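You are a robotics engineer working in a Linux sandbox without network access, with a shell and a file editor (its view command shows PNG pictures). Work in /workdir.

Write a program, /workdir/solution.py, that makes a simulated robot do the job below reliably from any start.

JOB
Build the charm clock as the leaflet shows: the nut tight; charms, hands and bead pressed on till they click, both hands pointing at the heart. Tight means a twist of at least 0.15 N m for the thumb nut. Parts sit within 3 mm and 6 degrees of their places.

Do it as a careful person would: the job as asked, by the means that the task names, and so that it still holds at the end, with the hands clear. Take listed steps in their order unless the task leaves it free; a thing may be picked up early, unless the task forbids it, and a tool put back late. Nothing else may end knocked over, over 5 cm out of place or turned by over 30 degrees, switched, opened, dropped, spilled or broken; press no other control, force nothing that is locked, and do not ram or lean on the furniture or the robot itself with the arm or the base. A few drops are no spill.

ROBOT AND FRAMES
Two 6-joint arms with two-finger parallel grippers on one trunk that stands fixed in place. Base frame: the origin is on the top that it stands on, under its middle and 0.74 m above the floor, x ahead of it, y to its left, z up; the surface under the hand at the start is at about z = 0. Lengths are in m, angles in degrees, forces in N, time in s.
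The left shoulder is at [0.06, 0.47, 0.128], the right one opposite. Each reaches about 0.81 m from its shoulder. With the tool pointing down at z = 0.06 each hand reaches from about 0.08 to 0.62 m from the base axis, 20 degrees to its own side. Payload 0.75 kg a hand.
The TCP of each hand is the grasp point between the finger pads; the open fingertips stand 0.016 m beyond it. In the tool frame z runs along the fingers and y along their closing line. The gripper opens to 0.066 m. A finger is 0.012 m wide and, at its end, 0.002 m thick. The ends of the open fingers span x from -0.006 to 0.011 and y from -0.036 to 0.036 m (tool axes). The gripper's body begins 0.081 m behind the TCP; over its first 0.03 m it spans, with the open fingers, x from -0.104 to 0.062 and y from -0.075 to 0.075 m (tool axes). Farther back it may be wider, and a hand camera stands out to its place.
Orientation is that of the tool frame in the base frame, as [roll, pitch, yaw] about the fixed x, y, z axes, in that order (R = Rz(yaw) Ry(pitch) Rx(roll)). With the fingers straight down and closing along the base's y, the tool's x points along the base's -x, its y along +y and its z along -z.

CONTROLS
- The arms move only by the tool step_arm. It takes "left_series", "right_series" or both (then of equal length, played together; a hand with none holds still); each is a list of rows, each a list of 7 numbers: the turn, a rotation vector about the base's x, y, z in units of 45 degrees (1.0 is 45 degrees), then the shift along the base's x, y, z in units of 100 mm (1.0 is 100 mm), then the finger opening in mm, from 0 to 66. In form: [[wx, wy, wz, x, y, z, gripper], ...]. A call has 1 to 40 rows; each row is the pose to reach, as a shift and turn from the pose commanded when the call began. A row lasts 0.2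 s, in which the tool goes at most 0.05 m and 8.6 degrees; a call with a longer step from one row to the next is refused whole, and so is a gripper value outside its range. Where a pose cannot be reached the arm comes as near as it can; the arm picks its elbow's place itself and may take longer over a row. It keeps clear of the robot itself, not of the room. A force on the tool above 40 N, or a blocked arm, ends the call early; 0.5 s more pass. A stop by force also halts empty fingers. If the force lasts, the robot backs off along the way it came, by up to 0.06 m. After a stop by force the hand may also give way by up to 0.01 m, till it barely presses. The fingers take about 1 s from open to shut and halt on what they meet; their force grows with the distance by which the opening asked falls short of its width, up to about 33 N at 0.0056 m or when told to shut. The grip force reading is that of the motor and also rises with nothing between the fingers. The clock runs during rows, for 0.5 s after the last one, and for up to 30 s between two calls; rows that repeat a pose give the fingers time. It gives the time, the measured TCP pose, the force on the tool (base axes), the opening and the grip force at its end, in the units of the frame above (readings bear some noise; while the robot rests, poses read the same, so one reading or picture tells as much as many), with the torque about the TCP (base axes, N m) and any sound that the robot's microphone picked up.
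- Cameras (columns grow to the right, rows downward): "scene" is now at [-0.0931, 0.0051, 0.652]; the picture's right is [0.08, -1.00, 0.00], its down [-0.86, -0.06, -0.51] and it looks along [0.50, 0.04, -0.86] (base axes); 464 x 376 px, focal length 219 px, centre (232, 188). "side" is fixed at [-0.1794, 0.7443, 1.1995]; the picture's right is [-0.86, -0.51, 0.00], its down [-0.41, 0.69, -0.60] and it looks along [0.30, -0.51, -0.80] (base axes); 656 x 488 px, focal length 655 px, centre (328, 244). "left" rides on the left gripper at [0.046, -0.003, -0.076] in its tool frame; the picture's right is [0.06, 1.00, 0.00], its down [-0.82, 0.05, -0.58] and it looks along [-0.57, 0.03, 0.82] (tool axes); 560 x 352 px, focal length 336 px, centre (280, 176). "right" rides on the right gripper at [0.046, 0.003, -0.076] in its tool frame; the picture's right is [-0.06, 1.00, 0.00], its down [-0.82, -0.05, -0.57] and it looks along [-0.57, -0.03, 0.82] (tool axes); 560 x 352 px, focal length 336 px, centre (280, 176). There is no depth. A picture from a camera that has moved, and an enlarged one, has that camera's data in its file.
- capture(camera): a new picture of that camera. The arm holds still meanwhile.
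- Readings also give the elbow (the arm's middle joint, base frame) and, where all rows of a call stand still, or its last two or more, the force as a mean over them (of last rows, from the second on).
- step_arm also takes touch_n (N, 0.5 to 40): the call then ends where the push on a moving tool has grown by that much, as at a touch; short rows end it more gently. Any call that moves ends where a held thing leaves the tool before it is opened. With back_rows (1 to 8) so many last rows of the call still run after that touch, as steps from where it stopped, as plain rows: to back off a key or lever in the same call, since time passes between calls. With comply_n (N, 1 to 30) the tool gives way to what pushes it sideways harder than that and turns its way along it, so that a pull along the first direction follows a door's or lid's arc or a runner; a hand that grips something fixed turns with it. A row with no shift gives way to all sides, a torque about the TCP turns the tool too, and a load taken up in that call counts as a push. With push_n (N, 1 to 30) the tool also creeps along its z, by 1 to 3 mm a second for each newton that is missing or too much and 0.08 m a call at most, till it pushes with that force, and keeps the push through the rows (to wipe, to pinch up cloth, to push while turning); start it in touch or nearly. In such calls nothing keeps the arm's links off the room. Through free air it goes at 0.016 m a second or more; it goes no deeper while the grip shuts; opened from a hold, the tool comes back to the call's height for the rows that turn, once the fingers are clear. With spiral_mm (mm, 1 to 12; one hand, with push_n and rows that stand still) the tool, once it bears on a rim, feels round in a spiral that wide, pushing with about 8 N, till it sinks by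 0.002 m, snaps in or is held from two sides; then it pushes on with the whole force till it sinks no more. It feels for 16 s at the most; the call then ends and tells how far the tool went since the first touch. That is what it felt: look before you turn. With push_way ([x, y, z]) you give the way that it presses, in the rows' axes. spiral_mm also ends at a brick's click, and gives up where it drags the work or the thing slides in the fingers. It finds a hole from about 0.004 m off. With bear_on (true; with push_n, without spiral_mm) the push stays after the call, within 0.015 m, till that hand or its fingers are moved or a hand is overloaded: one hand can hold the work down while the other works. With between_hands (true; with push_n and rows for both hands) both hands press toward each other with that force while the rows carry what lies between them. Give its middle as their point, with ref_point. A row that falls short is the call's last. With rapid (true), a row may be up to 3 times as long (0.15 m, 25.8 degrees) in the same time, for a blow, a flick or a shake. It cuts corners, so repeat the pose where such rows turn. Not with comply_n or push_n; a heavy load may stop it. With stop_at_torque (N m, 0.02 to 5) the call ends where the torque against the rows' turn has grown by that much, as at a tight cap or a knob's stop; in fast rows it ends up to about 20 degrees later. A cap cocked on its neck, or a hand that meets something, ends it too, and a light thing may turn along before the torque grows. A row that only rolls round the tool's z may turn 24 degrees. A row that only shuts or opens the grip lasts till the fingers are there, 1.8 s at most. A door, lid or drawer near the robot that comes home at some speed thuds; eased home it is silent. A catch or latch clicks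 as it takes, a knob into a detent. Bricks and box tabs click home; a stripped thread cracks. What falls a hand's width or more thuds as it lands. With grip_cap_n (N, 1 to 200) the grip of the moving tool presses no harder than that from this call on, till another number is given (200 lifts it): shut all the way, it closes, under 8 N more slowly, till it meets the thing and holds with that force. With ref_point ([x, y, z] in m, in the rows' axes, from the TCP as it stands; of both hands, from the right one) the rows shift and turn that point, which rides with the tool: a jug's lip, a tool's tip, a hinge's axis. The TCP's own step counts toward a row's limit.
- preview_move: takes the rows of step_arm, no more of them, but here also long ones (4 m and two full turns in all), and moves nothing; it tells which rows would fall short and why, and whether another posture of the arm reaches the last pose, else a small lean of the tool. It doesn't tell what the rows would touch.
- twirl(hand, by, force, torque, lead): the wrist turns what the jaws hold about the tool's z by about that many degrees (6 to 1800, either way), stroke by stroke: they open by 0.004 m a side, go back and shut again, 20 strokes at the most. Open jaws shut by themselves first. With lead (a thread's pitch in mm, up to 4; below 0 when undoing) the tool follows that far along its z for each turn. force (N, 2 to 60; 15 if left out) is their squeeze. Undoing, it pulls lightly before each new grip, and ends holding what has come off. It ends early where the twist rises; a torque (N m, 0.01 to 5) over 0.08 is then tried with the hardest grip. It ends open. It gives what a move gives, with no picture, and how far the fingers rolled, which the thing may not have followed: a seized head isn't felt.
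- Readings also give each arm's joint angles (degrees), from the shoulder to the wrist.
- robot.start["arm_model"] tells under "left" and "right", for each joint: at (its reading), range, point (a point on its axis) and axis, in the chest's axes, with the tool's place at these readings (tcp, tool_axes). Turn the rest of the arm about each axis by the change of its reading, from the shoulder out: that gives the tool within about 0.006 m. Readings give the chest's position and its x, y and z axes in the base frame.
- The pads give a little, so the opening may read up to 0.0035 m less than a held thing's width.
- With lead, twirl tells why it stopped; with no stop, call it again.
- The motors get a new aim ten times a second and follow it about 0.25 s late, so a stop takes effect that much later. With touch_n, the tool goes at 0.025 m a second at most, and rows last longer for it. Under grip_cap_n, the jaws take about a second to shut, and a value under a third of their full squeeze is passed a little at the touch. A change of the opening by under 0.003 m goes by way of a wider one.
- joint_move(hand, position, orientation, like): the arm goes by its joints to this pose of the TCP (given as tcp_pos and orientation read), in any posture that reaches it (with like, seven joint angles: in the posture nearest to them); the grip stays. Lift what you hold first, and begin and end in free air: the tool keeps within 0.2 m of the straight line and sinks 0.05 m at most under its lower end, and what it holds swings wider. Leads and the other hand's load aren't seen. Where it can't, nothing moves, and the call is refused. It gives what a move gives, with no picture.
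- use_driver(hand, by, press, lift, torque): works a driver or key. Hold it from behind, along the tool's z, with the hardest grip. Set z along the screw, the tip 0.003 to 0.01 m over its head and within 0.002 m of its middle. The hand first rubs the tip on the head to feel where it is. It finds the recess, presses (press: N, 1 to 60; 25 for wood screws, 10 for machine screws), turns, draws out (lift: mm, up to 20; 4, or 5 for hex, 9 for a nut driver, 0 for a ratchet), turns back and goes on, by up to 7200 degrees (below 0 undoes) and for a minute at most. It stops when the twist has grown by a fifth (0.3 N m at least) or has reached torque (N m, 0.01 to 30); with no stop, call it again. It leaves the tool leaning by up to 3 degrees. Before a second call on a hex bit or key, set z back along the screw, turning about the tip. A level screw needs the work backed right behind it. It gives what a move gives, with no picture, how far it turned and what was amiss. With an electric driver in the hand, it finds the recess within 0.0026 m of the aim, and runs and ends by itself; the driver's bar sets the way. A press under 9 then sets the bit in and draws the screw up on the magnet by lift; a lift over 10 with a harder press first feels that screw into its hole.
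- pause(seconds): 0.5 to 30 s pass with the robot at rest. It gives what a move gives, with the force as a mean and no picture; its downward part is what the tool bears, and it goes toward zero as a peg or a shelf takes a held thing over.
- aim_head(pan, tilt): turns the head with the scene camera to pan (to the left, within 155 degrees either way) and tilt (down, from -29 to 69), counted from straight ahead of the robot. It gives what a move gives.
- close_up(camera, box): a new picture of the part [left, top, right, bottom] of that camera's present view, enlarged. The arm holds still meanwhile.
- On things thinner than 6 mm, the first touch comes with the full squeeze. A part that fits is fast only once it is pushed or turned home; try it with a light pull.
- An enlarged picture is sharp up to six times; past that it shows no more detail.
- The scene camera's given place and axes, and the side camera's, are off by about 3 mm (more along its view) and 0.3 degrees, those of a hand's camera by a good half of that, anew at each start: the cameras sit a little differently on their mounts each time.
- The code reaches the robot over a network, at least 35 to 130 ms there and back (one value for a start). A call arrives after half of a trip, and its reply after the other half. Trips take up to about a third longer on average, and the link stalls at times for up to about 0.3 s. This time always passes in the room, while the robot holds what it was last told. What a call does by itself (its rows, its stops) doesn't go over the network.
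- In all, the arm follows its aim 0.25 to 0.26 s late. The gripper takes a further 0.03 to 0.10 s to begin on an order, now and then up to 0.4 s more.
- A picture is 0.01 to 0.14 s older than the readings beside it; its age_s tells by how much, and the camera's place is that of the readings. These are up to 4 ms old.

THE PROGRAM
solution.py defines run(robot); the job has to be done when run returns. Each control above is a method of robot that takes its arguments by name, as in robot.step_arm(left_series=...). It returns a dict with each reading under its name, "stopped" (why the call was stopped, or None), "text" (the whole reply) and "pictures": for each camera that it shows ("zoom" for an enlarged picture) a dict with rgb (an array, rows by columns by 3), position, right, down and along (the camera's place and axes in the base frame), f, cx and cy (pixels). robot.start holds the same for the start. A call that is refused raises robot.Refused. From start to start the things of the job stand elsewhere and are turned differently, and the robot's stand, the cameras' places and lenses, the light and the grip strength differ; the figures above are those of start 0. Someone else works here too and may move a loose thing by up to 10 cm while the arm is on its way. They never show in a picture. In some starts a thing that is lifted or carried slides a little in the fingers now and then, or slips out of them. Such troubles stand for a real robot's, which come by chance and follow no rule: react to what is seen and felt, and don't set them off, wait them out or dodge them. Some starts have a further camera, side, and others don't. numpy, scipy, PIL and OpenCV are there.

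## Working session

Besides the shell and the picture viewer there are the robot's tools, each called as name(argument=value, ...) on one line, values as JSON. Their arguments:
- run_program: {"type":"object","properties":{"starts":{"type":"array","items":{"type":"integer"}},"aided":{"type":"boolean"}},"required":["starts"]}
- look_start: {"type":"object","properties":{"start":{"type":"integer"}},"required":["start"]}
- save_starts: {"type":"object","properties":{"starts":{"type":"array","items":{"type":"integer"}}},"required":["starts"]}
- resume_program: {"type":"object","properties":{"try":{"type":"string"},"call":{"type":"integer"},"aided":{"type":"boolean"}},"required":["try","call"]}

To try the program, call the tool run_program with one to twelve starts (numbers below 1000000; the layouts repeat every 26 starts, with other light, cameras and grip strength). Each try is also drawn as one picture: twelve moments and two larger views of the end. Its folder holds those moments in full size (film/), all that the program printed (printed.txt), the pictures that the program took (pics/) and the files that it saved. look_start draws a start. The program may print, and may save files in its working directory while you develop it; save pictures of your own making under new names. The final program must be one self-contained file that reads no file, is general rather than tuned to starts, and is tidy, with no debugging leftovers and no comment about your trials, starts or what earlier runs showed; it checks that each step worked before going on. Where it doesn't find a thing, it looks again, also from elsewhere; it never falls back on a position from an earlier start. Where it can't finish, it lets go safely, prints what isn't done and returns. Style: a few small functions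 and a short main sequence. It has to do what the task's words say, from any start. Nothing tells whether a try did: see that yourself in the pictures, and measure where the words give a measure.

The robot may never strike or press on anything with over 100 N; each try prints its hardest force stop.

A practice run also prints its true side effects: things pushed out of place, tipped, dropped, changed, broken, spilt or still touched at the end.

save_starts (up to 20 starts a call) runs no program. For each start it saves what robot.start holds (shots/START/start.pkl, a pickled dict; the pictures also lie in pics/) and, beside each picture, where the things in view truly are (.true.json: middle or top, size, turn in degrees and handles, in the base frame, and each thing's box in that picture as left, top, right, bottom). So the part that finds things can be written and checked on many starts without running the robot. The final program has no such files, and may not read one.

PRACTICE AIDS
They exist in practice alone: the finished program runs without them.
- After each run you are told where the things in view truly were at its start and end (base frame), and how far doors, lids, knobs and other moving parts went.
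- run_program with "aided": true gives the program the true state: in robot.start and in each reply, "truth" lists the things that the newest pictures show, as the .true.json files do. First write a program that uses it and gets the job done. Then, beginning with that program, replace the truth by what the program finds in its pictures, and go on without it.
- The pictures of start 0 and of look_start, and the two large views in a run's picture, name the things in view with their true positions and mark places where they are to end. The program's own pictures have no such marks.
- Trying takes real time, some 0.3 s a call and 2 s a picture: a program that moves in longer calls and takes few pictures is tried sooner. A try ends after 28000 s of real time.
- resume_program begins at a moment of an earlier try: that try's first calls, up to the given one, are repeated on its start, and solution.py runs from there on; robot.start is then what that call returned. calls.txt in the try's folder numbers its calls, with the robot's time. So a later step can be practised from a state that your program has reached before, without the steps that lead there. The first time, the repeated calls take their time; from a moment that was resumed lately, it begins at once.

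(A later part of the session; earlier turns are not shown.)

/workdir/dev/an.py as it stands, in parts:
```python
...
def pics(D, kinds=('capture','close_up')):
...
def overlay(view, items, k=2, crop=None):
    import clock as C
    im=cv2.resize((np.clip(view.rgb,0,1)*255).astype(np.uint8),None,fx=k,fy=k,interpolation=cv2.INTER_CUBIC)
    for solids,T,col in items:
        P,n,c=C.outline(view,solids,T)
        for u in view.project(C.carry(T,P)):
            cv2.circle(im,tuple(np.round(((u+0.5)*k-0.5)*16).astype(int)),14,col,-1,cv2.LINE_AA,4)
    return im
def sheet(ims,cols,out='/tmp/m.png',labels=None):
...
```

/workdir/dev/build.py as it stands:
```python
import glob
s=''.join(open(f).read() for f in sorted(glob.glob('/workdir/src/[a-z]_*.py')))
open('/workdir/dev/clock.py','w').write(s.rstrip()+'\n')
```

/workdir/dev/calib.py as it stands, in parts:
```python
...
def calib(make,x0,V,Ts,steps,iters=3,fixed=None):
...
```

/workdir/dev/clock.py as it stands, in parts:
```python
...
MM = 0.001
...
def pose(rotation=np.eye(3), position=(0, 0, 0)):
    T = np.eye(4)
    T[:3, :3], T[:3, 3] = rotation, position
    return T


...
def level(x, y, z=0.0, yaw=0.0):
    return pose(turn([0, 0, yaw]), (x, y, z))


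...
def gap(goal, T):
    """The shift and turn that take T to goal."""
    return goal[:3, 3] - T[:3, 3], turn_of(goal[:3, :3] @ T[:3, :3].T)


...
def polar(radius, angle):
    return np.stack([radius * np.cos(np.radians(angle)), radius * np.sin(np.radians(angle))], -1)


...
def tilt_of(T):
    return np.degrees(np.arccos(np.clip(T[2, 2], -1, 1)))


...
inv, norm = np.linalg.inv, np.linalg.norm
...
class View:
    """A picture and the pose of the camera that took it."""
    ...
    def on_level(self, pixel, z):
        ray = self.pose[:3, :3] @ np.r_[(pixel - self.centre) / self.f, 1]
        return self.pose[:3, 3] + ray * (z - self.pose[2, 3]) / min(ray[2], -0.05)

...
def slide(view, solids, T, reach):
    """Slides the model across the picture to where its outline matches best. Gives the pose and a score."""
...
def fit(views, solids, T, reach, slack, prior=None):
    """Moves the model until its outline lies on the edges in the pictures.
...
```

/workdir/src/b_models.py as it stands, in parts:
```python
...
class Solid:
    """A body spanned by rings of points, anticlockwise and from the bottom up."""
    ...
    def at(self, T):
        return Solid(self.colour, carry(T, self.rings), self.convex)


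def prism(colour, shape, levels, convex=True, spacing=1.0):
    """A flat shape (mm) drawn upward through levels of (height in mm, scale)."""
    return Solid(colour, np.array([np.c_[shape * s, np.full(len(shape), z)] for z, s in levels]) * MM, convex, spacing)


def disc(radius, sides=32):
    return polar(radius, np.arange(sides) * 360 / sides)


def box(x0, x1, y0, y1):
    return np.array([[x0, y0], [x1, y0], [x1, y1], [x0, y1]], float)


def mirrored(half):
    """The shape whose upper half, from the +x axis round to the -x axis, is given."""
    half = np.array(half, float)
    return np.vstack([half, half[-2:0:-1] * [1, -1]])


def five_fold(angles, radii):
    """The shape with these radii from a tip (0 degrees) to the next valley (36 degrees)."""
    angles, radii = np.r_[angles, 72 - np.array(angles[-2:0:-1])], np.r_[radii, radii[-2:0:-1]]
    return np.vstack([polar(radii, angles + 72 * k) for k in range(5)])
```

run_program(starts=[53,54,55,57,60,61,64,66,72,75], aided=true)

```text
start 53: the program ran to its end; ended at 11 s after 17 calls; force stops 0; side effects: none; picture: runs/017_start53/film.png
truly, at the start (base frame, m): clock case middle [0.281, 0.036, 0.037], turned -165.0 degrees; clock dial middle [0.271, 0.45, 0.016], turned 83.0 degrees; thumb nut middle [0.43, 0.196, 0.005], turned -86.0 degrees; flower charm middle [0.111, -0.054, 0.006], turned -2.0 degrees; star charm middle [0.025, -0.099, 0.006], turned 94.0 degrees; flower charm middle [0.102, -0.197, 0.006], turned 143.0 degrees; heart charm middle [0.038, -0.345, 0.006], turned -75.0 degrees; flower charm middle [0.14, -0.131, 0.006], turned -173.0 degrees; flower charm middle [0.223, -0.24, 0.006], turned -90.0 degrees; star charm middle [0.376, -0.193, 0.006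], turned -11.0 degrees; flower charm middle [0.208, -0.368, 0.006], turned -98.0 degrees; flower charm middle [0.26, -0.142, 0.006], turned 0.0 degrees; star charm middle [0.285, -0.189, 0.006], turned 7.0 degrees; flower charm middle [0.281, -0.262, 0.006], turned -6.0 degrees; flower charm middle [0.374, -0.313, 0.006], turned -98.0 degrees; hour hand middle [0.15, 0.278, 0.005], turned -19.0 degrees
truly, at the end (base frame, m): clock case middle [0.281, 0.036, 0.037], turned -165.0 degrees; clock dial middle [0.271, 0.45, 0.016], turned 83.0 degrees; thumb nut middle [0.43, 0.196, 0.005], turned -86.0 degrees; flower charm middle [0.111, -0.054, 0.006], turned -2.0 degrees; star charm middle [0.025, -0.099, 0.006], turned 94.0 degrees; flower charm middle [0.102, -0.197, 0.006], turned 143.0 degrees; heart charm middle [0.038, -0.345, 0.006], turned -75.0 degrees; flower charm middle [0.14, -0.131, 0.006], turned -173.0 degrees; flower charm middle [0.223, -0.24, 0.006], turned -90.0 degrees; star charm middle [0.376, -0.193, 0.006], turned -11.0 degrees; flower charm middle [0.208, -0.368, 0.006], turned -98.0 degrees; flower charm middle [0.26, -0.142, 0.006], turned 0.0 degrees; star charm middle [0.285, -0.189, 0.006], turned 7.0 degrees; flower charm middle [0.281, -0.262, 0.006], turned -6.0 degrees; flower charm middle [0.374, -0.313, 0.006], turned -98.0 degrees; hour hand middle [0.15, 0.278, 0.005], turned -19.0 degrees

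start 54: the program ran to its end; ended at 11 s after 17 calls; force stops 0; side effects: none; picture: runs/017_start54/film.png
truly, at the start (base frame, m): clock case middle [0.343, -0.039, 0.037], turned -89.0 degrees; clock dial middle [0.265, 0.302, 0.016], turned 103.0 degrees; thumb nut middle [0.244, -0.267, 0.005], turned 166.0 degrees; flower charm middle [0.059, -0.177, 0.006], turned 87.0 degrees; star charm middle [0.108, -0.229, 0.006], turned 79.0 degrees; flower charm middle [0.062, -0.339, 0.006], turned 81.0 degrees; heart charm middle [0.337, -0.509, 0.006], turned -179.0 degrees; flower charm middle [0.291, -0.218, 0.006], turned -70.0 degrees; flower charm middle [0.308, -0.314, 0.006], turned -21.0 degrees; star charm middle [0.232, -0.33, 0.006], turned -67.0 degrees; flower charm middle [0.195, -0.414, 0.006], turned -62.0 degrees; flower charm middle [0.38, -0.219, 0.006], turned 20.0 degrees; star charm middle [0.222, -0.184, 0.006], turned 118.0 degrees; flower charm middle [0.383, -0.381, 0.006], turned -141.0 degrees; flower charm middle [0.38, -0.463, 0.006], turned -85.0 degrees; hour hand middle [0.172, 0.075, 0.005], turned 16.0 degrees
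truly, at the end (base frame, m): clock case middle [0.343, -0.039, 0.037], turned -89.0 degrees; clock dial middle [0.265, 0.302, 0.016], turned 103.0 degrees; thumb nut middle [0.244, -0.267, 0.005], turned 166.0 degrees; flower charm middle [0.059, -0.177, 0.006], turned 87.0 degrees; star charm middle [0.108, -0.229, 0.006], turned 79.0 degrees; flower charm middle [0.062, -0.339, 0.006], turned 81.0 degrees; heart charm middle [0.337, -0.509, 0.006], turned -179.0 degrees; flower charm middle [0.291, -0.218, 0.006], turned -70.0 degrees; flower charm middle [0.308, -0.314, 0.006], turned -21.0 degrees; star charm middle [0.232, -0.33, 0.006], turned -67.0 degrees; flower charm middle [0.195, -0.414, 0.006], turned -62.0 degrees; flower charm middle [0.38, -0.219, 0.006], turned 20.0 degrees; star charm middle [0.222, -0.184, 0.006], turned 118.0 degrees; flower charm middle [0.383, -0.381, 0.006], turned -141.0 degrees; flower charm middle [0.38, -0.463, 0.006], turned -85.0 degrees; hour hand middle [0.172, 0.075, 0.005], turned 16.0 degrees

start 55: the program ran to its end; ended at 11 s after 17 calls; force stops 0; side effects: none; picture: runs/017_start55/film.png
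truly, at the start (base frame, m): clock case middle [0.205, -0.023, 0.037], turned -88.0 degrees; clock dial middle [0.343, 0.289, 0.02], turned 6.0 degrees; thumb nut middle [0.111, 0.172, 0.005], turned -151.0 degrees; flower charm middle [0.178, -0.199, 0.006], turned -17.0 degrees; star charm middle [0.18, -0.258, 0.006], turned -157.0 degrees; flower charm middle [0.099, -0.242, 0.006], turned 112.0 degrees; heart charm middle [0.172, -0.396, 0.006], turned 118.0 degrees; flower charm middle [0.255, -0.183, 0.006], turned 55.0 degrees; flower charm middle [0.261, -0.25, 0.006], turned -23.0 degrees; star charm middle [0.235, -0.31, 0.006], turned 84.0 degrees; flower charm middle [0.254, -0.367, 0.006], turned -180.0 degrees; flower charm middle [0.398, -0.172, 0.006], turned 125.0 degrees; star charm middle [0.316, -0.249, 0.006], turned 166.0 degrees; flower charm middle [0.396, -0.307, 0.006], turned -155.0 degrees; flower charm middle [0.299, -0.331, 0.006], turned -85.0 degrees; hour hand middle [0.17, 0.193, 0.005], turned -8.0 degrees
truly, at the end (base frame, m): clock case middle [0.205, -0.023, 0.037], turned -88.0 degrees; clock dial middle [0.343, 0.289, 0.02], turned 6.0 degrees; thumb nut middle [0.111, 0.172, 0.005], turned -151.0 degrees; flower charm middle [0.178, -0.199, 0.006], turned -17.0 degrees; star charm middle [0.18, -0.258, 0.006], turned -157.0 degrees; flower charm middle [0.099, -0.242, 0.006], turned 112.0 degrees; heart charm middle [0.172, -0.396, 0.006], turned 118.0 degrees; flower charm middle [0.255, -0.183, 0.006], turned 55.0 degrees; flower charm middle [0.261, -0.25, 0.006], turned -23.0 degrees; star charm middle [0.235, -0.31, 0.006], turned 84.0 degrees; flower charm middle [0.254, -0.367, 0.006], turned -180.0 degrees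; flower charm middle [0.398, -0.172, 0.006], turned 125.0 degrees; star charm middle [0.316, -0.249, 0.006], turned 166.0 degrees; flower charm middle [0.396, -0.307, 0.006], turned -155.0 degrees; flower charm middle [0.299, -0.331, 0.006], turned -85.0 degrees; hour hand middle [0.17, 0.193, 0.005], turned -8.0 degrees

start 57: the program ran to its end; ended at 10 s after 17 calls; force stops 0; side effects: none; picture: runs/017_start57/film.png
truly, at the start (base frame, m): clock case middle [0.339, -0.013, 0.037], turned -91.0 degrees; clock dial middle [0.291, 0.347, 0.017], turned 84.0 degrees; thumb nut middle [0.177, 0.126, 0.005], turned -35.0 degrees; flower charm middle [0.27, -0.159, 0.006], turned -154.0 degrees; star charm middle [0.113, -0.16, 0.006], turned 12.0 degrees; flower charm middle [0.209, -0.247, 0.006], turned -119.0 degrees; heart charm middle [0.174, -0.427, 0.006], turned -174.0 degrees; flower charm middle [0.362, -0.191, 0.006], turned -136.0 degrees; flower charm middle [0.279, -0.262, 0.006], turned -65.0 degrees; star charm middle [0.331, -0.35, 0.006], turned -29.0 degrees; flower charm middle [0.277, -0.382, 0.006], turned 45.0 degrees; flower charm middle [0.436, -0.2, 0.006], turned 99.0 degrees; star charm middle [0.432, -0.258, 0.006], turned 168.0 degrees; flower charm middle [0.389, -0.337, 0.006], turned 51.0 degrees; flower charm middle [0.326, -0.46, 0.006], turned 131.0 degrees; hour hand middle [0.225, 0.252, 0.005], turned -30.0 degrees
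truly, at the end (base frame, m): clock case middle [0.339, -0.013, 0.037], turned -91.0 degrees; clock dial middle [0.291, 0.347, 0.017], turned 84.0 degrees; thumb nut middle [0.177, 0.126, 0.005], turned -35.0 degrees; flower charm middle [0.27, -0.159, 0.006], turned -154.0 degrees; star charm middle [0.113, -0.16, 0.006], turned 12.0 degrees; flower charm middle [0.209, -0.247, 0.006], turned -119.0 degrees; heart charm middle [0.174, -0.427, 0.006], turned -174.0 degrees; flower charm middle [0.362, -0.191, 0.006], turned -136.0 degrees; flower charm middle [0.279, -0.262, 0.006], turned -65.0 degrees; star charm middle [0.331, -0.35, 0.006], turned -29.0 degrees; flower charm middle [0.277, -0.382, 0.006], turned 45.0 degrees; flower charm middle [0.436, -0.2, 0.006], turned 99.0 degrees; star charm middle [0.432, -0.258, 0.006], turned 168.0 degrees; flower charm middle [0.389, -0.337, 0.006], turned 51.0 degrees; flower charm middle [0.326, -0.46, 0.006], turned 131.0 degrees; hour hand middle [0.225, 0.252, 0.005], turned -30.0 degrees

start 60: the program ran to its end; ended at 11 s after 17 calls; force stops 0; side effects: none; picture: runs/017_start60/film.png
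truly, at the start (base frame, m): clock case middle [0.437, 0.002, 0.037], turned 5.0 degrees; clock dial middle [0.218, 0.298, 0.013], turned 74.0 degrees; thumb nut middle [0.199, 0.062, 0.005], turned -160.0 degrees; flower charm middle [0.245, -0.024, 0.006], turned 64.0 degrees; star charm middle [0.202, -0.201, 0.006], turned -127.0 degrees; flower charm middle [0.286, -0.367, 0.006], turned -139.0 degrees; heart charm middle [0.19, -0.425, 0.006], turned -133.0 degrees; flower charm middle [0.279, -0.155, 0.006], turned 90.0 degrees; flower charm middle [0.368, -0.147, 0.006], turned -13.0 degrees; star charm middle [0.292, -0.272, 0.006], turned 24.0 degrees; flower charm middle [0.387, -0.387, 0.006], turned -96.0 degrees; flower charm middle [0.31, -0.206, 0.006], turned -109.0 degrees; star charm middle [0.504, -0.171, 0.006], turned 151.0 degrees; flower charm middle [0.416, -0.281, 0.006], turned -164.0 degrees; flower charm middle [0.351, -0.264, 0.006], turned 0.0 degrees; minute hand middle [0.317, 0.229, 0.004], turned -10.0 degrees
truly, at the end (base frame, m): clock case middle [0.437, 0.002, 0.037], turned 5.0 degrees; clock dial middle [0.218, 0.298, 0.013], turned 74.0 degrees; thumb nut middle [0.199, 0.062, 0.005], turned -160.0 degrees; flower charm middle [0.245, -0.024, 0.006], turned 64.0 degrees; star charm middle [0.202, -0.201, 0.006], turned -127.0 degrees; flower charm middle [0.286, -0.367, 0.006], turned -139.0 degrees; heart charm middle [0.19, -0.425, 0.006], turned -133.0 degrees; flower charm middle [0.279, -0.155, 0.006], turned 90.0 degrees; flower charm middle [0.368, -0.147, 0.006], turned -13.0 degrees; star charm middle [0.292, -0.272, 0.006], turned 24.0 degrees; flower charm middle [0.387, -0.387, 0.006], turned -96.0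 degrees; flower charm middle [0.31, -0.206, 0.006], turned -109.0 degrees; star charm middle [0.504, -0.171, 0.006], turned 151.0 degrees; flower charm middle [0.416, -0.281, 0.006], turned -164.0 degrees; flower charm middle [0.351, -0.264, 0.006], turned 0.0 degrees; minute hand middle [0.317, 0.229, 0.004], turned -10.0 degrees

start 61: the program ran to its end; ended at 11 s after 17 calls; force stops 0; side effects: none; picture: runs/017_start61/film.png
truly, at the start (base frame, m): clock case middle [0.342, -0.05, 0.037], turned -93.0 degrees; clock dial middle [0.379, 0.29, 0.014], turned 19.0 degrees; thumb nut middle [0.512, 0.085, 0.005], turned -152.0 degrees; flower charm middle [0.164, -0.123, 0.006], turned 92.0 degrees; star charm middle [0.223, -0.195, 0.006], turned -120.0 degrees; flower charm middle [0.146, -0.236, 0.006], turned -169.0 degrees; heart charm middle [0.198, -0.442, 0.006], turned -4.0 degrees; flower charm middle [0.406, -0.224, 0.006], turned -56.0 degrees; flower charm middle [0.334, -0.22, 0.006], turned -29.0 degrees; star charm middle [0.321, -0.323, 0.006], turned 121.0 degrees; flower charm middle [0.394, -0.369, 0.006], turned 85.0 degrees; flower charm middle [0.484, -0.196, 0.006], turned 146.0 degrees; star charm middle [0.508, -0.285, 0.006], turned 131.0 degrees; flower charm middle [0.417, -0.292, 0.006], turned -61.0 degrees; flower charm middle [0.477, -0.384, 0.006], turned 145.0 degrees; hour hand middle [0.223, 0.161, 0.005], turned -23.0 degrees
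truly, at the end (base frame, m): clock case middle [0.342, -0.05, 0.037], turned -93.0 degrees; clock dial middle [0.379, 0.29, 0.014], turned 19.0 degrees; thumb nut middle [0.512, 0.085, 0.005], turned -152.0 degrees; flower charm middle [0.164, -0.123, 0.006], turned 92.0 degrees; star charm middle [0.223, -0.195, 0.006], turned -120.0 degrees; flower charm middle [0.146, -0.236, 0.006], turned -169.0 degrees; heart charm middle [0.198, -0.442, 0.006], turned -4.0 degrees; flower charm middle [0.406, -0.224, 0.006], turned -56.0 degrees; flower charm middle [0.334, -0.22, 0.006], turned -29.0 degrees; star charm middle [0.321, -0.323, 0.006], turned 121.0 degrees; flower charm middle [0.394, -0.369, 0.006], turned 85.0 degrees; flower charm middle [0.484, -0.196, 0.006], turned 146.0 degrees; star charm middle [0.508, -0.285, 0.006], turned 131.0 degrees; flower charm middle [0.417, -0.292, 0.006], turned -61.0 degrees; flower charm middle [0.477, -0.384, 0.006], turned 145.0 degrees; hour hand middle [0.223, 0.161, 0.005], turned -23.0 degrees

start 64: the program ran to its end; ended at 10 s after 17 calls; force stops 0; side effects: none; picture: runs/017_start64/film.png
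truly, at the start (base frame, m): clock case middle [0.326, 0.03, 0.037], turned -85.0 degrees; clock dial middle [0.184, 0.283, 0.021], turned -3.0 degrees; thumb nut middle [0.409, 0.191, 0.005], turned -55.0 degrees; flower charm middle [0.112, 0.007, 0.006], turned 110.0 degrees; star charm middle [0.151, -0.209, 0.006], turned -102.0 degrees; flower charm middle [0.034, -0.227, 0.006], turned -73.0 degrees; heart charm middle [0.268, -0.346, 0.006], turned -29.0 degrees; flower charm middle [0.306, -0.128, 0.006], turned 87.0 degrees; flower charm middle [0.384, -0.216, 0.006], turned -39.0 degrees; star charm middle [0.254, -0.29, 0.006], turned -73.0 degrees; flower charm middle [0.176, -0.361, 0.006], turned 76.0 degrees; flower charm middle [0.3, -0.199, 0.006], turned 100.0 degrees; star charm middle [0.429, -0.133, 0.006], turned -141.0 degrees; flower charm middle [0.385, -0.287, 0.006], turned 53.0 degrees; flower charm middle [0.288, -0.455, 0.006], turned -86.0 degrees; centre bead middle [0.345, -0.17, 0.006], turned -119.0 degrees
truly, at the end (base frame, m): clock case middle [0.326, 0.03, 0.037], turned -85.0 degrees; clock dial middle [0.184, 0.283, 0.021], turned -3.0 degrees; thumb nut middle [0.409, 0.191, 0.005], turned -55.0 degrees; flower charm middle [0.112, 0.007, 0.006], turned 110.0 degrees; star charm middle [0.151, -0.209, 0.006], turned -102.0 degrees; flower charm middle [0.034, -0.227, 0.006], turned -73.0 degrees; heart charm middle [0.268, -0.346, 0.006], turned -29.0 degrees; flower charm middle [0.306, -0.128, 0.006], turned 87.0 degrees; flower charm middle [0.384, -0.216, 0.006], turned -39.0 degrees; star charm middle [0.254, -0.29, 0.006], turned -73.0 degrees; flower charm middle [0.176, -0.361, 0.006], turned 76.0 degrees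; flower charm middle [0.3, -0.199, 0.006], turned 100.0 degrees; star charm middle [0.429, -0.133, 0.006], turned -141.0 degrees; flower charm middle [0.385, -0.287, 0.006], turned 53.0 degrees; flower charm middle [0.288, -0.455, 0.006], turned -86.0 degrees; centre bead middle [0.345, -0.17, 0.006], turned -119.0 degrees

start 66: the program ran to its end; ended at 10 s after 17 calls; force stops 0; side effects: none; picture: runs/017_start66/film.png
truly, at the start (base frame, m): clock case middle [0.256, 0.005, 0.037], turned -98.0 degrees; clock dial middle [0.127, 0.287, 0.014], turned -176.0 degrees; thumb nut middle [0.403, 0.013, 0.005], turned 147.0 degrees; flower charm middle [0.159, -0.194, 0.006], turned 98.0 degrees; star charm middle [0.053, -0.126, 0.006], turned 137.0 degrees; flower charm middle [0.219, -0.326, 0.006], turned 161.0 degrees; heart charm middle [0.154, -0.299, 0.006], turned 116.0 degrees; flower charm middle [0.12, -0.137, 0.006], turned -87.0 degrees; flower charm middle [0.225, -0.246, 0.006], turned -53.0 degrees; star charm middle [0.167, -0.247, 0.006], turned -1.0 degrees; flower charm middle [0.286, -0.441, 0.006], turned -134.0 degrees; flower charm middle [0.333, -0.171, 0.006], turned 77.0 degrees; star charm middle [0.305, -0.229, 0.006], turned 92.0 degrees; flower charm middle [0.327, -0.285, 0.006], turned -83.0 degrees; flower charm middle [0.442, -0.35, 0.006], turned 57.0 degrees; hour hand middle [0.1, 0.146, 0.005], turned -35.0 degrees
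truly, at the end (base frame, m): clock case middle [0.256, 0.005, 0.037], turned -98.0 degrees; clock dial middle [0.127, 0.287, 0.014], turned -176.0 degrees; thumb nut middle [0.403, 0.013, 0.005], turned 147.0 degrees; flower charm middle [0.159, -0.194, 0.006], turned 98.0 degrees; star charm middle [0.053, -0.126, 0.006], turned 137.0 degrees; flower charm middle [0.219, -0.326, 0.006], turned 161.0 degrees; heart charm middle [0.154, -0.299, 0.006], turned 116.0 degrees; flower charm middle [0.12, -0.137, 0.006], turned -87.0 degrees; flower charm middle [0.225, -0.246, 0.006], turned -53.0 degrees; star charm middle [0.167, -0.247, 0.006], turned -1.0 degrees; flower charm middle [0.286, -0.441, 0.006], turned -134.0 degrees; flower charm middle [0.333, -0.171, 0.006], turned 77.0 degrees; star charm middle [0.305, -0.229, 0.006], turned 92.0 degrees; flower charm middle [0.327, -0.285, 0.006], turned -83.0 degrees; flower charm middle [0.442, -0.35, 0.006], turned 57.0 degrees; hour hand middle [0.1, 0.146, 0.005], turned -35.0 degrees

start 72: the program ran to its end; ended at 12 s after 17 calls; force stops 0; side effects: none; picture: runs/017_start72/film.png
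truly, at the start (base frame, m): clock case middle [0.395, -0.015, 0.037], turned -91.0 degrees; clock dial middle [0.314, 0.274, 0.022], turned 122.0 degrees; thumb nut middle [0.47, 0.358, 0.005], turned 85.0 degrees; flower charm middle [0.245, -0.223, 0.006], turned 105.0 degrees; star charm middle [0.19, -0.19, 0.006], turned -53.0 degrees; flower charm middle [0.146, -0.302, 0.006], turned 58.0 degrees; heart charm middle [0.289, -0.311, 0.006], turned 91.0 degrees; flower charm middle [0.361, -0.176, 0.006], turned -12.0 degrees; flower charm middle [0.242, -0.128, 0.006], turned 55.0 degrees; star charm middle [0.334, -0.333, 0.006], turned 10.0 degrees; flower charm middle [0.22, -0.305, 0.006], turned 176.0 degrees; flower charm middle [0.45, -0.158, 0.006], turned -143.0 degrees; star charm middle [0.4, -0.268, 0.006], turned 167.0 degrees; flower charm middle [0.514, -0.201, 0.006], turned -138.0 degrees; flower charm middle [0.523, -0.279, 0.006], turned -4.0 degrees; hour hand middle [0.257, 0.086, 0.005], turned 29.0 degrees
truly, at the end (base frame, m): clock case middle [0.395, -0.015, 0.037], turned -91.0 degrees; clock dial middle [0.314, 0.274, 0.022], turned 122.0 degrees; thumb nut middle [0.47, 0.358, 0.005], turned 85.0 degrees; flower charm middle [0.245, -0.223, 0.006], turned 105.0 degrees; star charm middle [0.19, -0.19, 0.006], turned -53.0 degrees; flower charm middle [0.146, -0.302, 0.006], turned 58.0 degrees; heart charm middle [0.289, -0.311, 0.006], turned 91.0 degrees; flower charm middle [0.361, -0.176, 0.006], turned -12.0 degrees; flower charm middle [0.242, -0.128, 0.006], turned 55.0 degrees; star charm middle [0.334, -0.333, 0.006], turned 10.0 degrees; flower charm middle [0.22, -0.305, 0.006], turned 176.0 degrees; flower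 charm middle [0.45, -0.158, 0.006], turned -143.0 degrees; star charm middle [0.4, -0.268, 0.006], turned 167.0 degrees; flower charm middle [0.514, -0.201, 0.006], turned -138.0 degrees; flower charm middle [0.523, -0.279, 0.006], turned -4.0 degrees; hour hand middle [0.257, 0.086, 0.005], turned 29.0 degrees

start 75: the program ran to its end; ended at 12 s after 17 calls; force stops 0; side effects: none; picture: runs/017_start75/film.png
truly, at the start (base frame, m): clock case middle [0.406, -0.024, 0.037], turned -93.0 degrees; clock dial middle [0.182, 0.261, 0.014], turned 59.0 degrees; thumb nut middle [0.553, 0.163, 0.005], turned 0.0 degrees; flower charm middle [0.264, -0.132, 0.006], turned -145.0 degrees; star charm middle [0.263, -0.245, 0.006], turned 27.0 degrees; flower charm middle [0.171, -0.345, 0.006], turned -89.0 degrees; heart charm middle [0.252, -0.358, 0.006], turned 137.0 degrees; flower charm middle [0.37, -0.201, 0.006], turned -122.0 degrees; flower charm middle [0.378, -0.274, 0.006], turned 116.0 degrees; star charm middle [0.309, -0.35, 0.006], turned 26.0 degrees; flower charm middle [0.457, -0.453, 0.006], turned 67.0 degrees; flower charm middle [0.439, -0.193, 0.006], turned -123.0 degrees; star charm middle [0.482, -0.284, 0.006], turned 64.0 degrees; flower charm middle [0.499, -0.344, 0.006], turned 89.0 degrees; flower charm middle [0.396, -0.419, 0.006], turned -31.0 degrees; hour hand middle [0.322, 0.19, 0.005], turned 36.0 degrees
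truly, at the end (base frame, m): clock case middle [0.406, -0.024, 0.037], turned -93.0 degrees; clock dial middle [0.182, 0.261, 0.014], turned 59.0 degrees; thumb nut middle [0.553, 0.163, 0.005], turned 0.0 degrees; flower charm middle [0.264, -0.132, 0.006], turned -145.0 degrees; star charm middle [0.263, -0.245, 0.006], turned 27.0 degrees; flower charm middle [0.171, -0.345, 0.006], turned -89.0 degrees; heart charm middle [0.252, -0.358, 0.006], turned 137.0 degrees; flower charm middle [0.37, -0.201, 0.006], turned -122.0 degrees; flower charm middle [0.378, -0.274, 0.006], turned 116.0 degrees; star charm middle [0.309, -0.35, 0.006], turned 26.0 degrees; flower charm middle [0.457, -0.453, 0.006], turned 67.0 degrees; flower charm middle [0.439, -0.193, 0.006], turned -123.0 degrees; star charm middle [0.482, -0.284, 0.006], turned 64.0 degrees; flower charm middle [0.499, -0.344, 0.006], turned 89.0 degrees; flower charm middle [0.396, -0.419, 0.006], turned -31.0 degrees; hour hand middle [0.322, 0.19, 0.005], turned 36.0 degrees
```

```bash
cd /workdir; cat > /tmp/v.py <<'E'
import sys; sys.path.insert(0,'/workdir/dev')
from an import *
ims=[];lab=[]
for D in sorted(glob.glob('/workdir/runs/017_*')):
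    P=pics(D); ims.append(P[-1]['rgb'][40:330]); lab.append(D[-7:])
sheet(ims,4,labels=lab)
E
python3 /tmp/v.py
```

```text
(no output)
```

View /tmp/m.png

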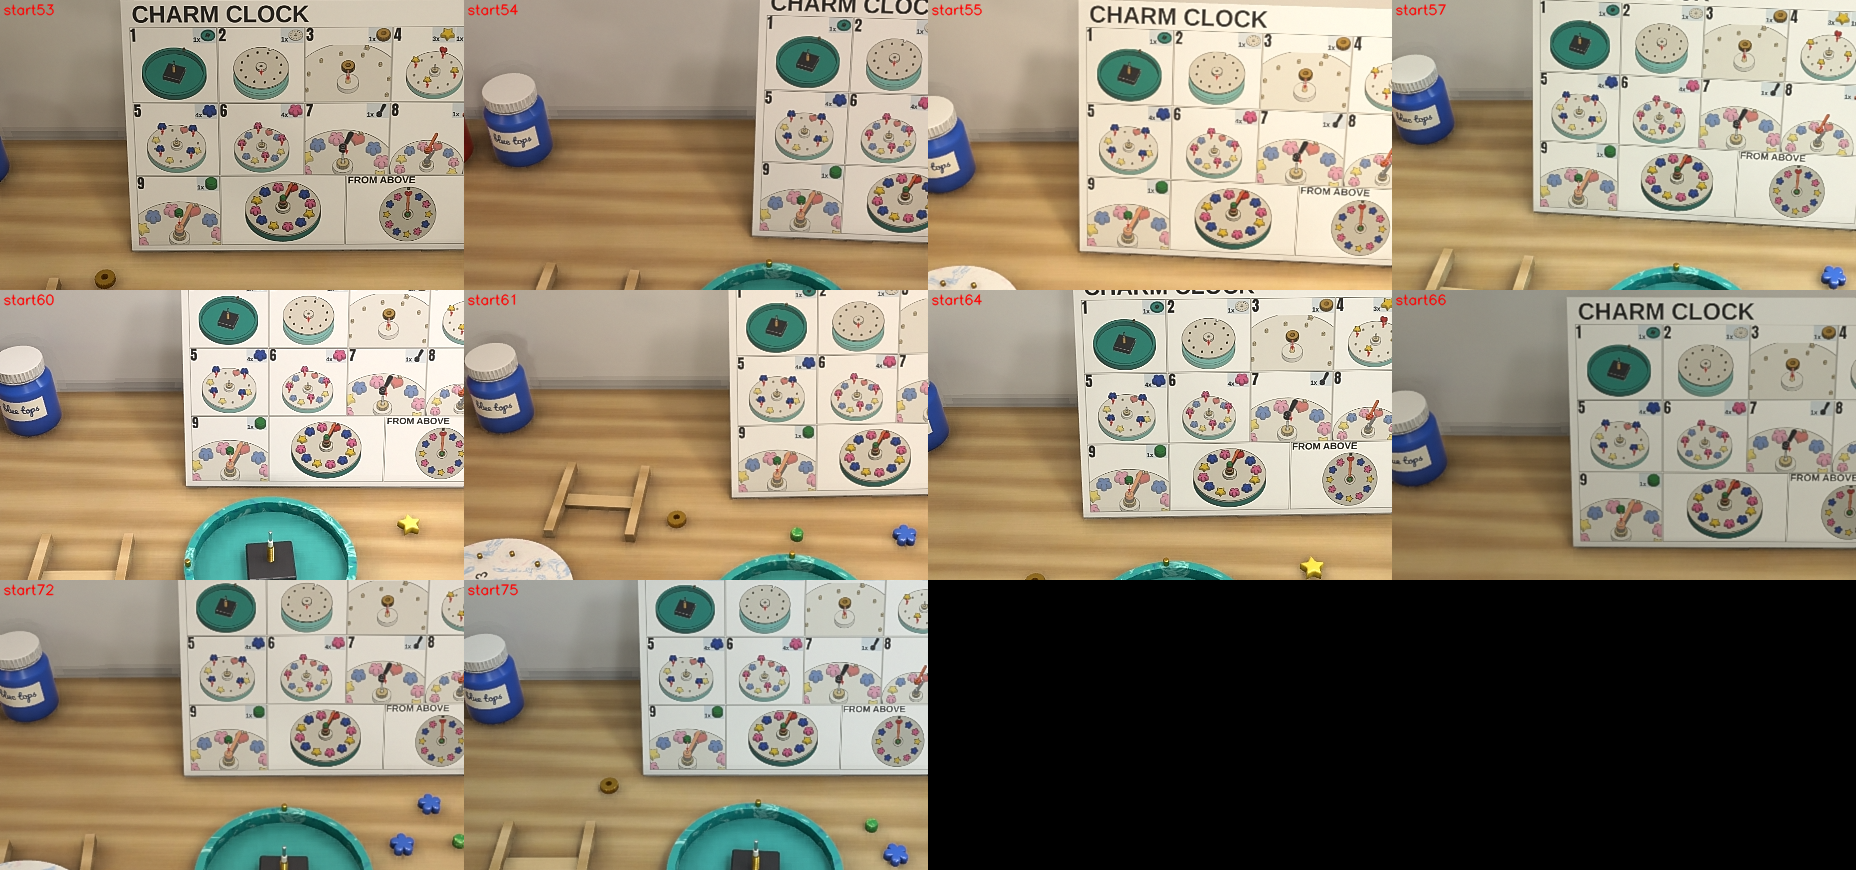

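```bash
cd /workdir && cat > /tmp/v.py <<'E'
import sys; sys.path.insert(0,'/workdir/dev')
from an import *
from clock import *
P=pics('/workdir/runs/017_start55'); v=View(P[-1])
# corners read off the picture
bl=np.array([1080-928,251+40.]); br=np.array([1391-928,266+40.]); tl=np.array([1078-928,2+40.])
a=v.on_level(bl,0); b=v.on_level(br,0); e=(b-a)/norm(b-a); n=np.array([-e[1],e[0],0]); print(a,b,n)
ray=v.pose[:3,:3]@np.r_[(tl-v.centre)/v.f,1]; t=((a-v.pose[:3,3])@e)/(ray@e); p=v.pose[:3,3]+t*ray; print(p,(p-a)@n,np.degrees(np.arctan2((p-a)@n,p[2])))
ims=[];lab=[]
for D in sorted(glob.glob('/workdir/runs/017_*'))[:8]:
    P=pics(D); ims+= [P[4]['rgb'],P[5]['rgb']]; lab+=[D[-7:]]*2
sheet(ims,4,labels=lab)
E
python3 /tmp/v.py
```

```text
[0.4813 0.151  0.    ] [ 0.4578 -0.2278  0.    ] [ 0.9981 -0.0617  0.    ]
[0.6292 0.1418 0.2619] 0.14817073552540366 29.497805684265103
```

View /tmp/m.png

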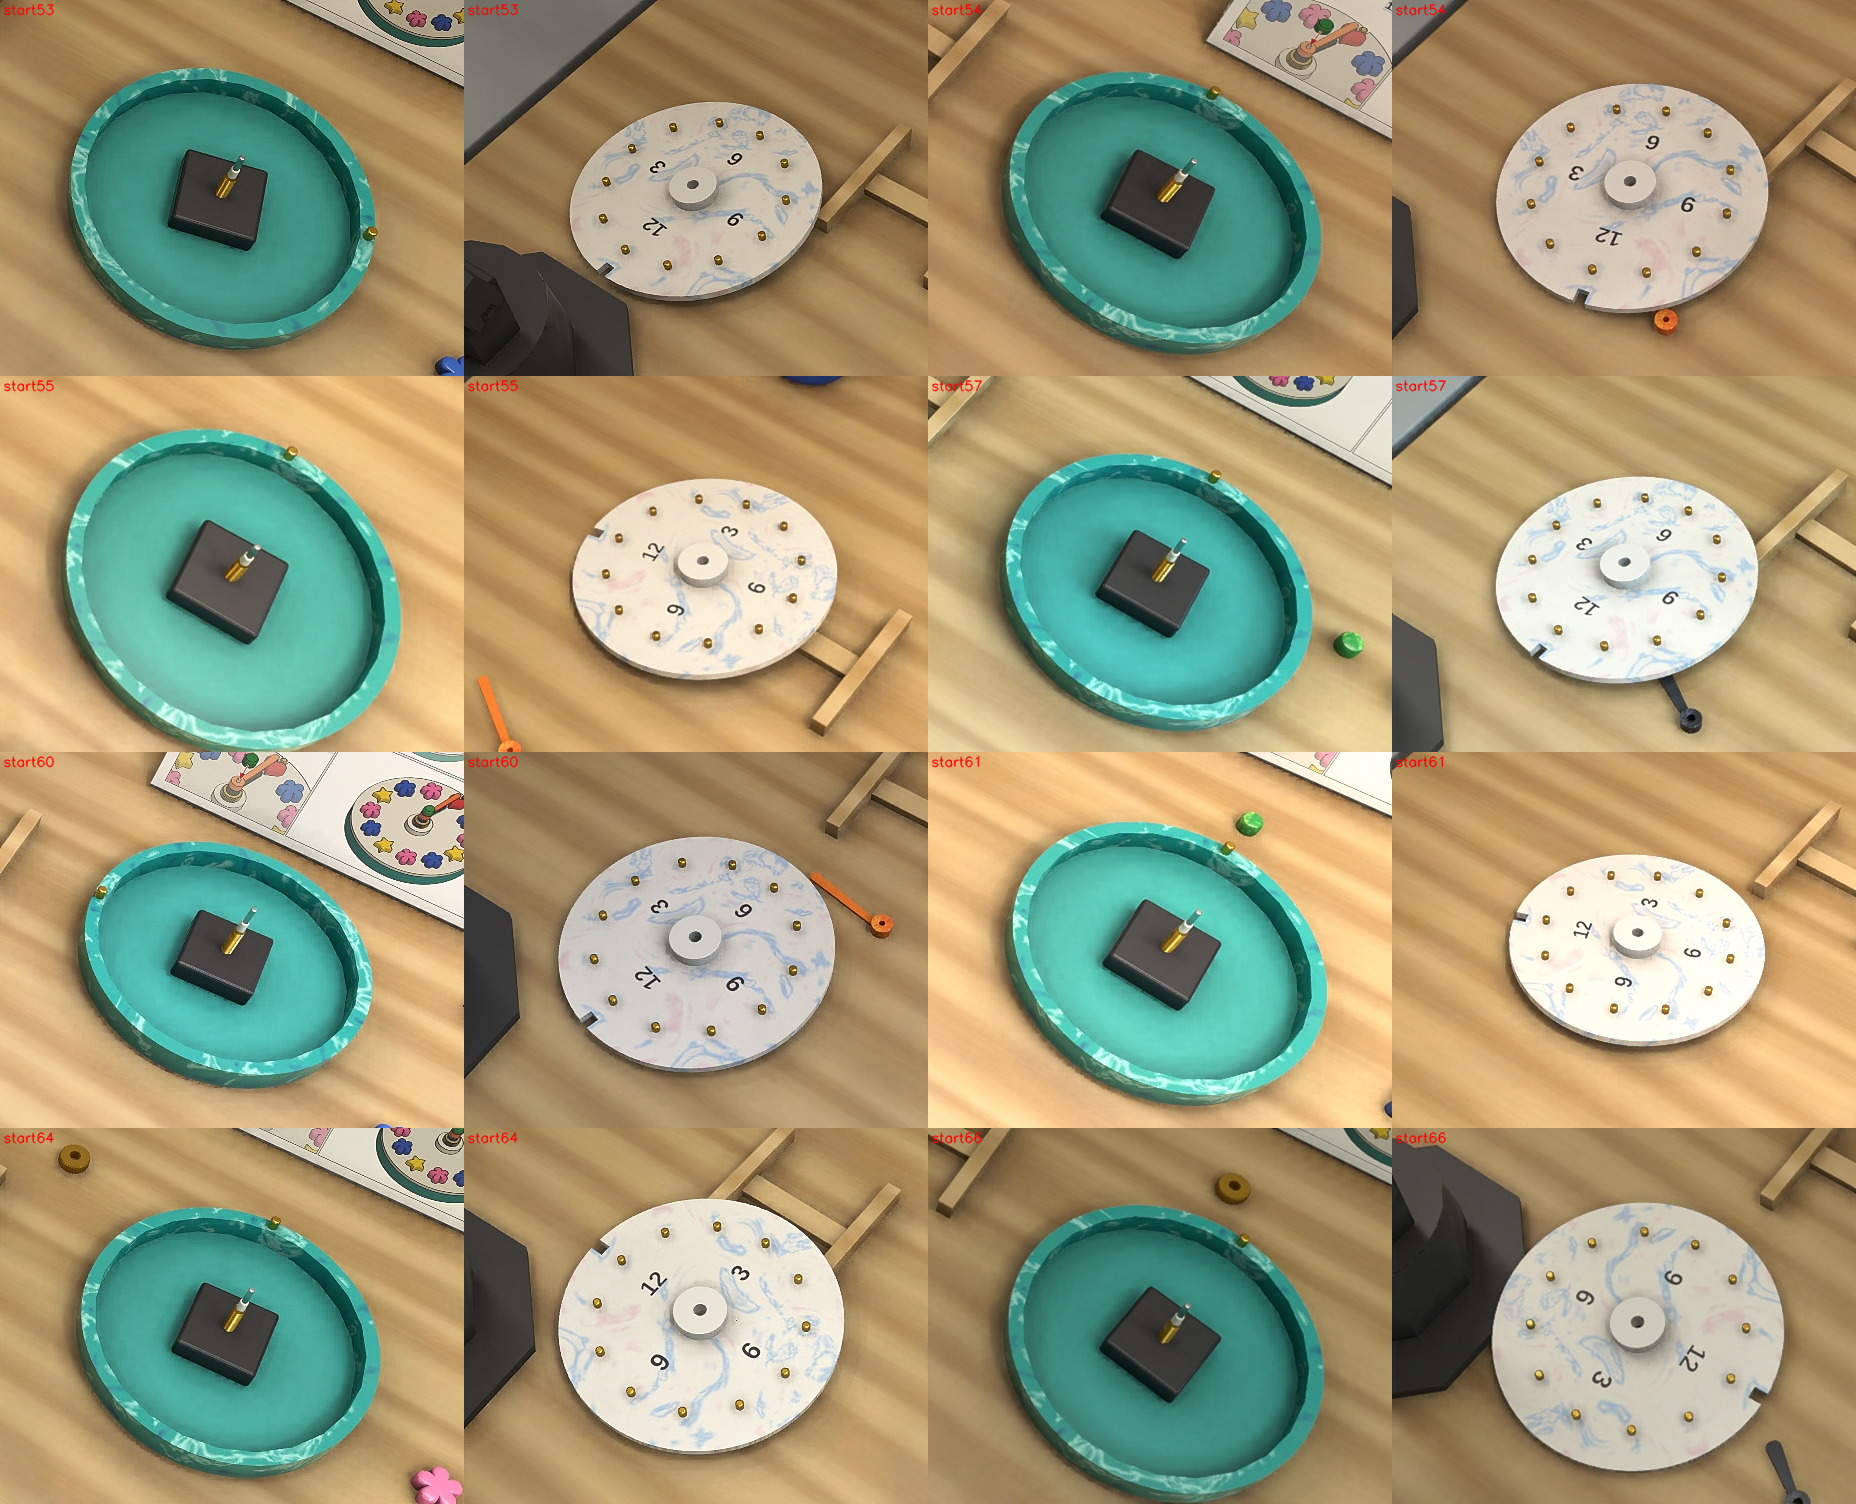

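```bash
cd /workdir && cat >> src/b_models.py <<'E'
def clock_hand(colour, length, root, tip):
    blade = np.vstack([[5, -root], [length - tip, 0] + polar(tip, np.arange(-90, 91, 30)), [5, root]])
    return [prism(colour, blade, [(0, 1), (2.3, 1)]), prism(colour, disc(8), [(0.3, 1), (9, 1)])]


def fingers(width):
    """The two finger wedges in the tool frame."""
    half = width / 2 / MM
    return [Solid("black", MM * np.array([
        np.c_[box(back, front, *sorted([side * (half + inner), side * (half + outer)])), np.full(4, z)]
        for back, front, inner, outer, z in ((-22.4, 20.4, 5.6, 27.1, -44), (-1.7, 8.3, 0, 1.7, 15.6))]))
        for side in (1, -1)]


def hour_place(hour, z):
    return level(*polar(74 * MM, -30 * hour), z)


# Each model has its origin at the bottom of its hole or axis, and its x toward twelve o'clock.
DOMED = [(0, 1), (8.8, 1), (10.1, 0.95), (12, 0.6)]
FLOWER = five_fold([0, 10, 20, 30, 36], [14.7, 14.35, 13.13, 10.88, 8.1])
STAR = five_fold([0, 12, 24, 36], [14.8, 11.1, 8.7, 8.0])
HEART = mirrored([[4.7, 0], [7.3, 2.1], [8.7, 4.4], [9.1, 6.6], [8.6, 9], [7.2, 11.1], [5.1, 12.5], [2.6, 13.1],
                  [0, 12.5], [-2.8, 10.8], [-7.1, 6.1], [-11.3, 1.6], [-13.4, 0]])
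PIN = prism("brass", disc(2.93, 12), [(0, 1), (5, 1), (5.8, 0.73)], spacing=0.7)
PEGS = [PIN.at(hour_place(hour, 6 * MM)) for hour in range(12)]
SHELL = prism("teal", disc(100, 96), [(0, 1), (24, 1)], spacing=3)
SPINDLE = [prism("", disc(r, 12), [(low, 1), (high, 1)]) for r, low, high in ((4, 24, 49), (3, 49, 58), (2, 58, 74))]
MODELS = {
    "case": [SHELL, prism("black", box(-28, 28, -28, 28), [(6, 1), (22, 1)], spacing=2),
             prism("brass", disc(3, 12) + [94, 0], [(24, 1), (32, 1)], spacing=0.4), *SPINDLE],
    "dial": [prism("white", disc(100, 96), [(0, 1), (6, 1)], spacing=3), prism("", disc(18), [(6, 1), (16, 1)]), *PEGS],
    "nut": [prism("brass", disc(11.8), [(0, 1), (8, 1), (9, 0.94)])],
    "heart": [prism("red", HEART, DOMED, convex=False, spacing=0.8)],
    "star": [prism("yellow", STAR, DOMED, convex=False, spacing=0.8)],
    "blue flower": [prism("blue", FLOWER, DOMED, convex=False, spacing=0.8)],
    "pink flower": [prism("pink", FLOWER, DOMED, convex=False, spacing=0.8)],
    "hour hand": clock_hand("black", 46, 2.7, 5.5),
    "minute hand": clock_hand("orange", 70, 2.5, 3.9),
    "bead": [prism("green", disc(8), [(0, 1), (9.4, 1), (12, 0.8)], spacing=0.7)],
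}


E
python3 dev/build.py; cat > /tmp/c6.py <<'E'
import sys; sys.path.insert(0,'/workdir/dev')
from calib import *
V=[];Ts=[]
for D in sorted(glob.glob('/workdir/runs/017_*')):
    P=pics(D); t=[t for t in P[0]['truth'] if t['name']=='clock case'][0]
    v=View(P[4]); T=level(*t['centre'][:2],0,t['yaw']+90)
    T1,sc=slide(v,MODELS['case'],T,0.015); T1,sh=fit([v],MODELS['case'],T1,0.003,[.02,.02,.01,1,1,5]); print(D[-2:],round(sc,2),round(sh,2),np.r_[gap(T1,T)]*[1000,1000,1000,1,1,1])
    V.append(v);Ts.append(T1)
def make(r,h,b,b0,b1,pr_,prad,ph,oct):
    sq=np.array([[b,-b+oct],[b,b-oct],[b-oct,b],[-b+oct,b],[-b,b-oct],[-b,-b+oct],[-b+oct,-b],[b-oct,-b]])
    return [prism("teal", disc(r, 96), [(0, 1), (h, 1)], spacing=3), prism("black", sq, [(b0, 1), (b1, 1)], spacing=2),
             prism("brass", disc(prad, 12) + [pr_, 0], [(24, 1), (ph, 1)], spacing=0.4), *SPINDLE]
x=calib(make,[100,24,28,6,22,94,3,32,1.5],V,Ts,np.array([.001,1,1,3,3,1,1,2,1]))
sheet([overlay(v,[(make(*x),T,(255,0,0))],k=2) for v,T in list(zip(V,Ts))[:2]],2)
for D in sorted(glob.glob('/workdir/runs/017_*')):
    P=pics(D); t=[t for t in P[0]['truth'] if t['name']=='clock dial'][0]
    v=View(P[5]); T=level(*t['centre'][:2],t['centre'][2]-.008,t['yaw']+90)
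    T1,sc=slide(v,MODELS['dial'][:1],T,0.015); T1,sh=fit([v],MODELS['dial'][:1],T1,0.01,[.02,.02,.01,5,5,1]);T1,sh=fit([v],MODELS['dial'],T1,0.004,[.02,.02,.01,5,5,5]); print(D[-2:],round(sc,2),round(sh,2),np.r_[gap(T1,T)]*[1000,1000,1000,1,1,1],t['tilt'],tilt_of(T1).round(1))
E
python3 /tmp/c6.py
```

```text
53 0.72 0.91 [ 3.4403  6.402  -2.0975  0.0126  0.9287 -0.2085]
54 0.79 0.78 [ 0.8475 -2.2907  4.6758  0.3405  0.8968  0.4696]
55 0.81 0.87 [ 1.0665 -0.0265  1.8132  0.2129  0.8735  0.1742]
57 0.77 0.81 [ 0.2843  1.6594 -1.2614  0.0839  0.7503 -0.0009]
60 0.79 0.8 [-0.9792  2.1044  3.3456 -0.5544  1.0808  0.2276]
61 0.81 0.84 [ 5.9236 -5.8409  5.4336 -0.1864  0.4619 -0.3884]
64 0.81 0.87 [ 3.1722  0.7019 -0.9435  0.0848  0.7587  0.42  ]
66 0.8 0.83 [ 0.1032 -7.1383 -5.1705 -0.2409  0.9514 -0.5135]
72 0.82 0.83 [2.8513 4.9101 4.9291 0.1713 0.6236 0.0196]
75 0.81 0.83 [ 0.7271  1.6144 -2.0564  0.1744  0.9283 -0.3254]
[100.    23.32  27.76   6.01  21.34  95.17   3.25  32.01   1.89] 0.1482105890547748
[100.    23.19  27.76   5.97  21.26  95.29   3.39  31.77   1.91] 0.12456136103406454
[100.    23.17  27.76   5.97  21.24  95.29   3.41  31.73   1.92] 0.12123539947320257
53 0.64 0.97 [ 0.773   6.6766 -1.5431 -4.0992 -1.8756  0.7045] 5 4.5
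54 0.78 0.97 [ 0.0324 -2.8709  6.6654 -3.3586 -3.0896  0.6108] 5 4.6
55 0.62 0.98 [-0.4634 -0.6042  2.6408 -6.6717  0.398  -0.3542] 7 6.7
57 0.6 0.98 [-1.1138  0.6435 -0.1227 -5.3484 -0.5267  0.0943] 5 5.4
60 0.83 0.97 [-0.2947  0.8347  0.1381 -2.9363 -0.8551  0.3806] 3 3.1
61 0.64 0.99 [ 5.5961 -5.5909  4.7006 -2.1387  2.7266 -0.4513] 4 3.5
64 0.98 0.95 [ 2.5041  0.4156 -0.3768 -0.0958 -2.9303 -0.2089] 3 2.9
66 0.99 0.93 [ 1.5602 -6.7526 -6.5569  1.9345 -2.181   0.033 ] 3 2.9
72 0.73 0.95 [ 0.3036  4.7049  6.6334  0.3727 -4.0356  0.3931] 4 4.1
75 0.65 0.99 [-1.4734  1.3035  0.1435 -2.3892  2.661  -0.2173] 4 3.6
```

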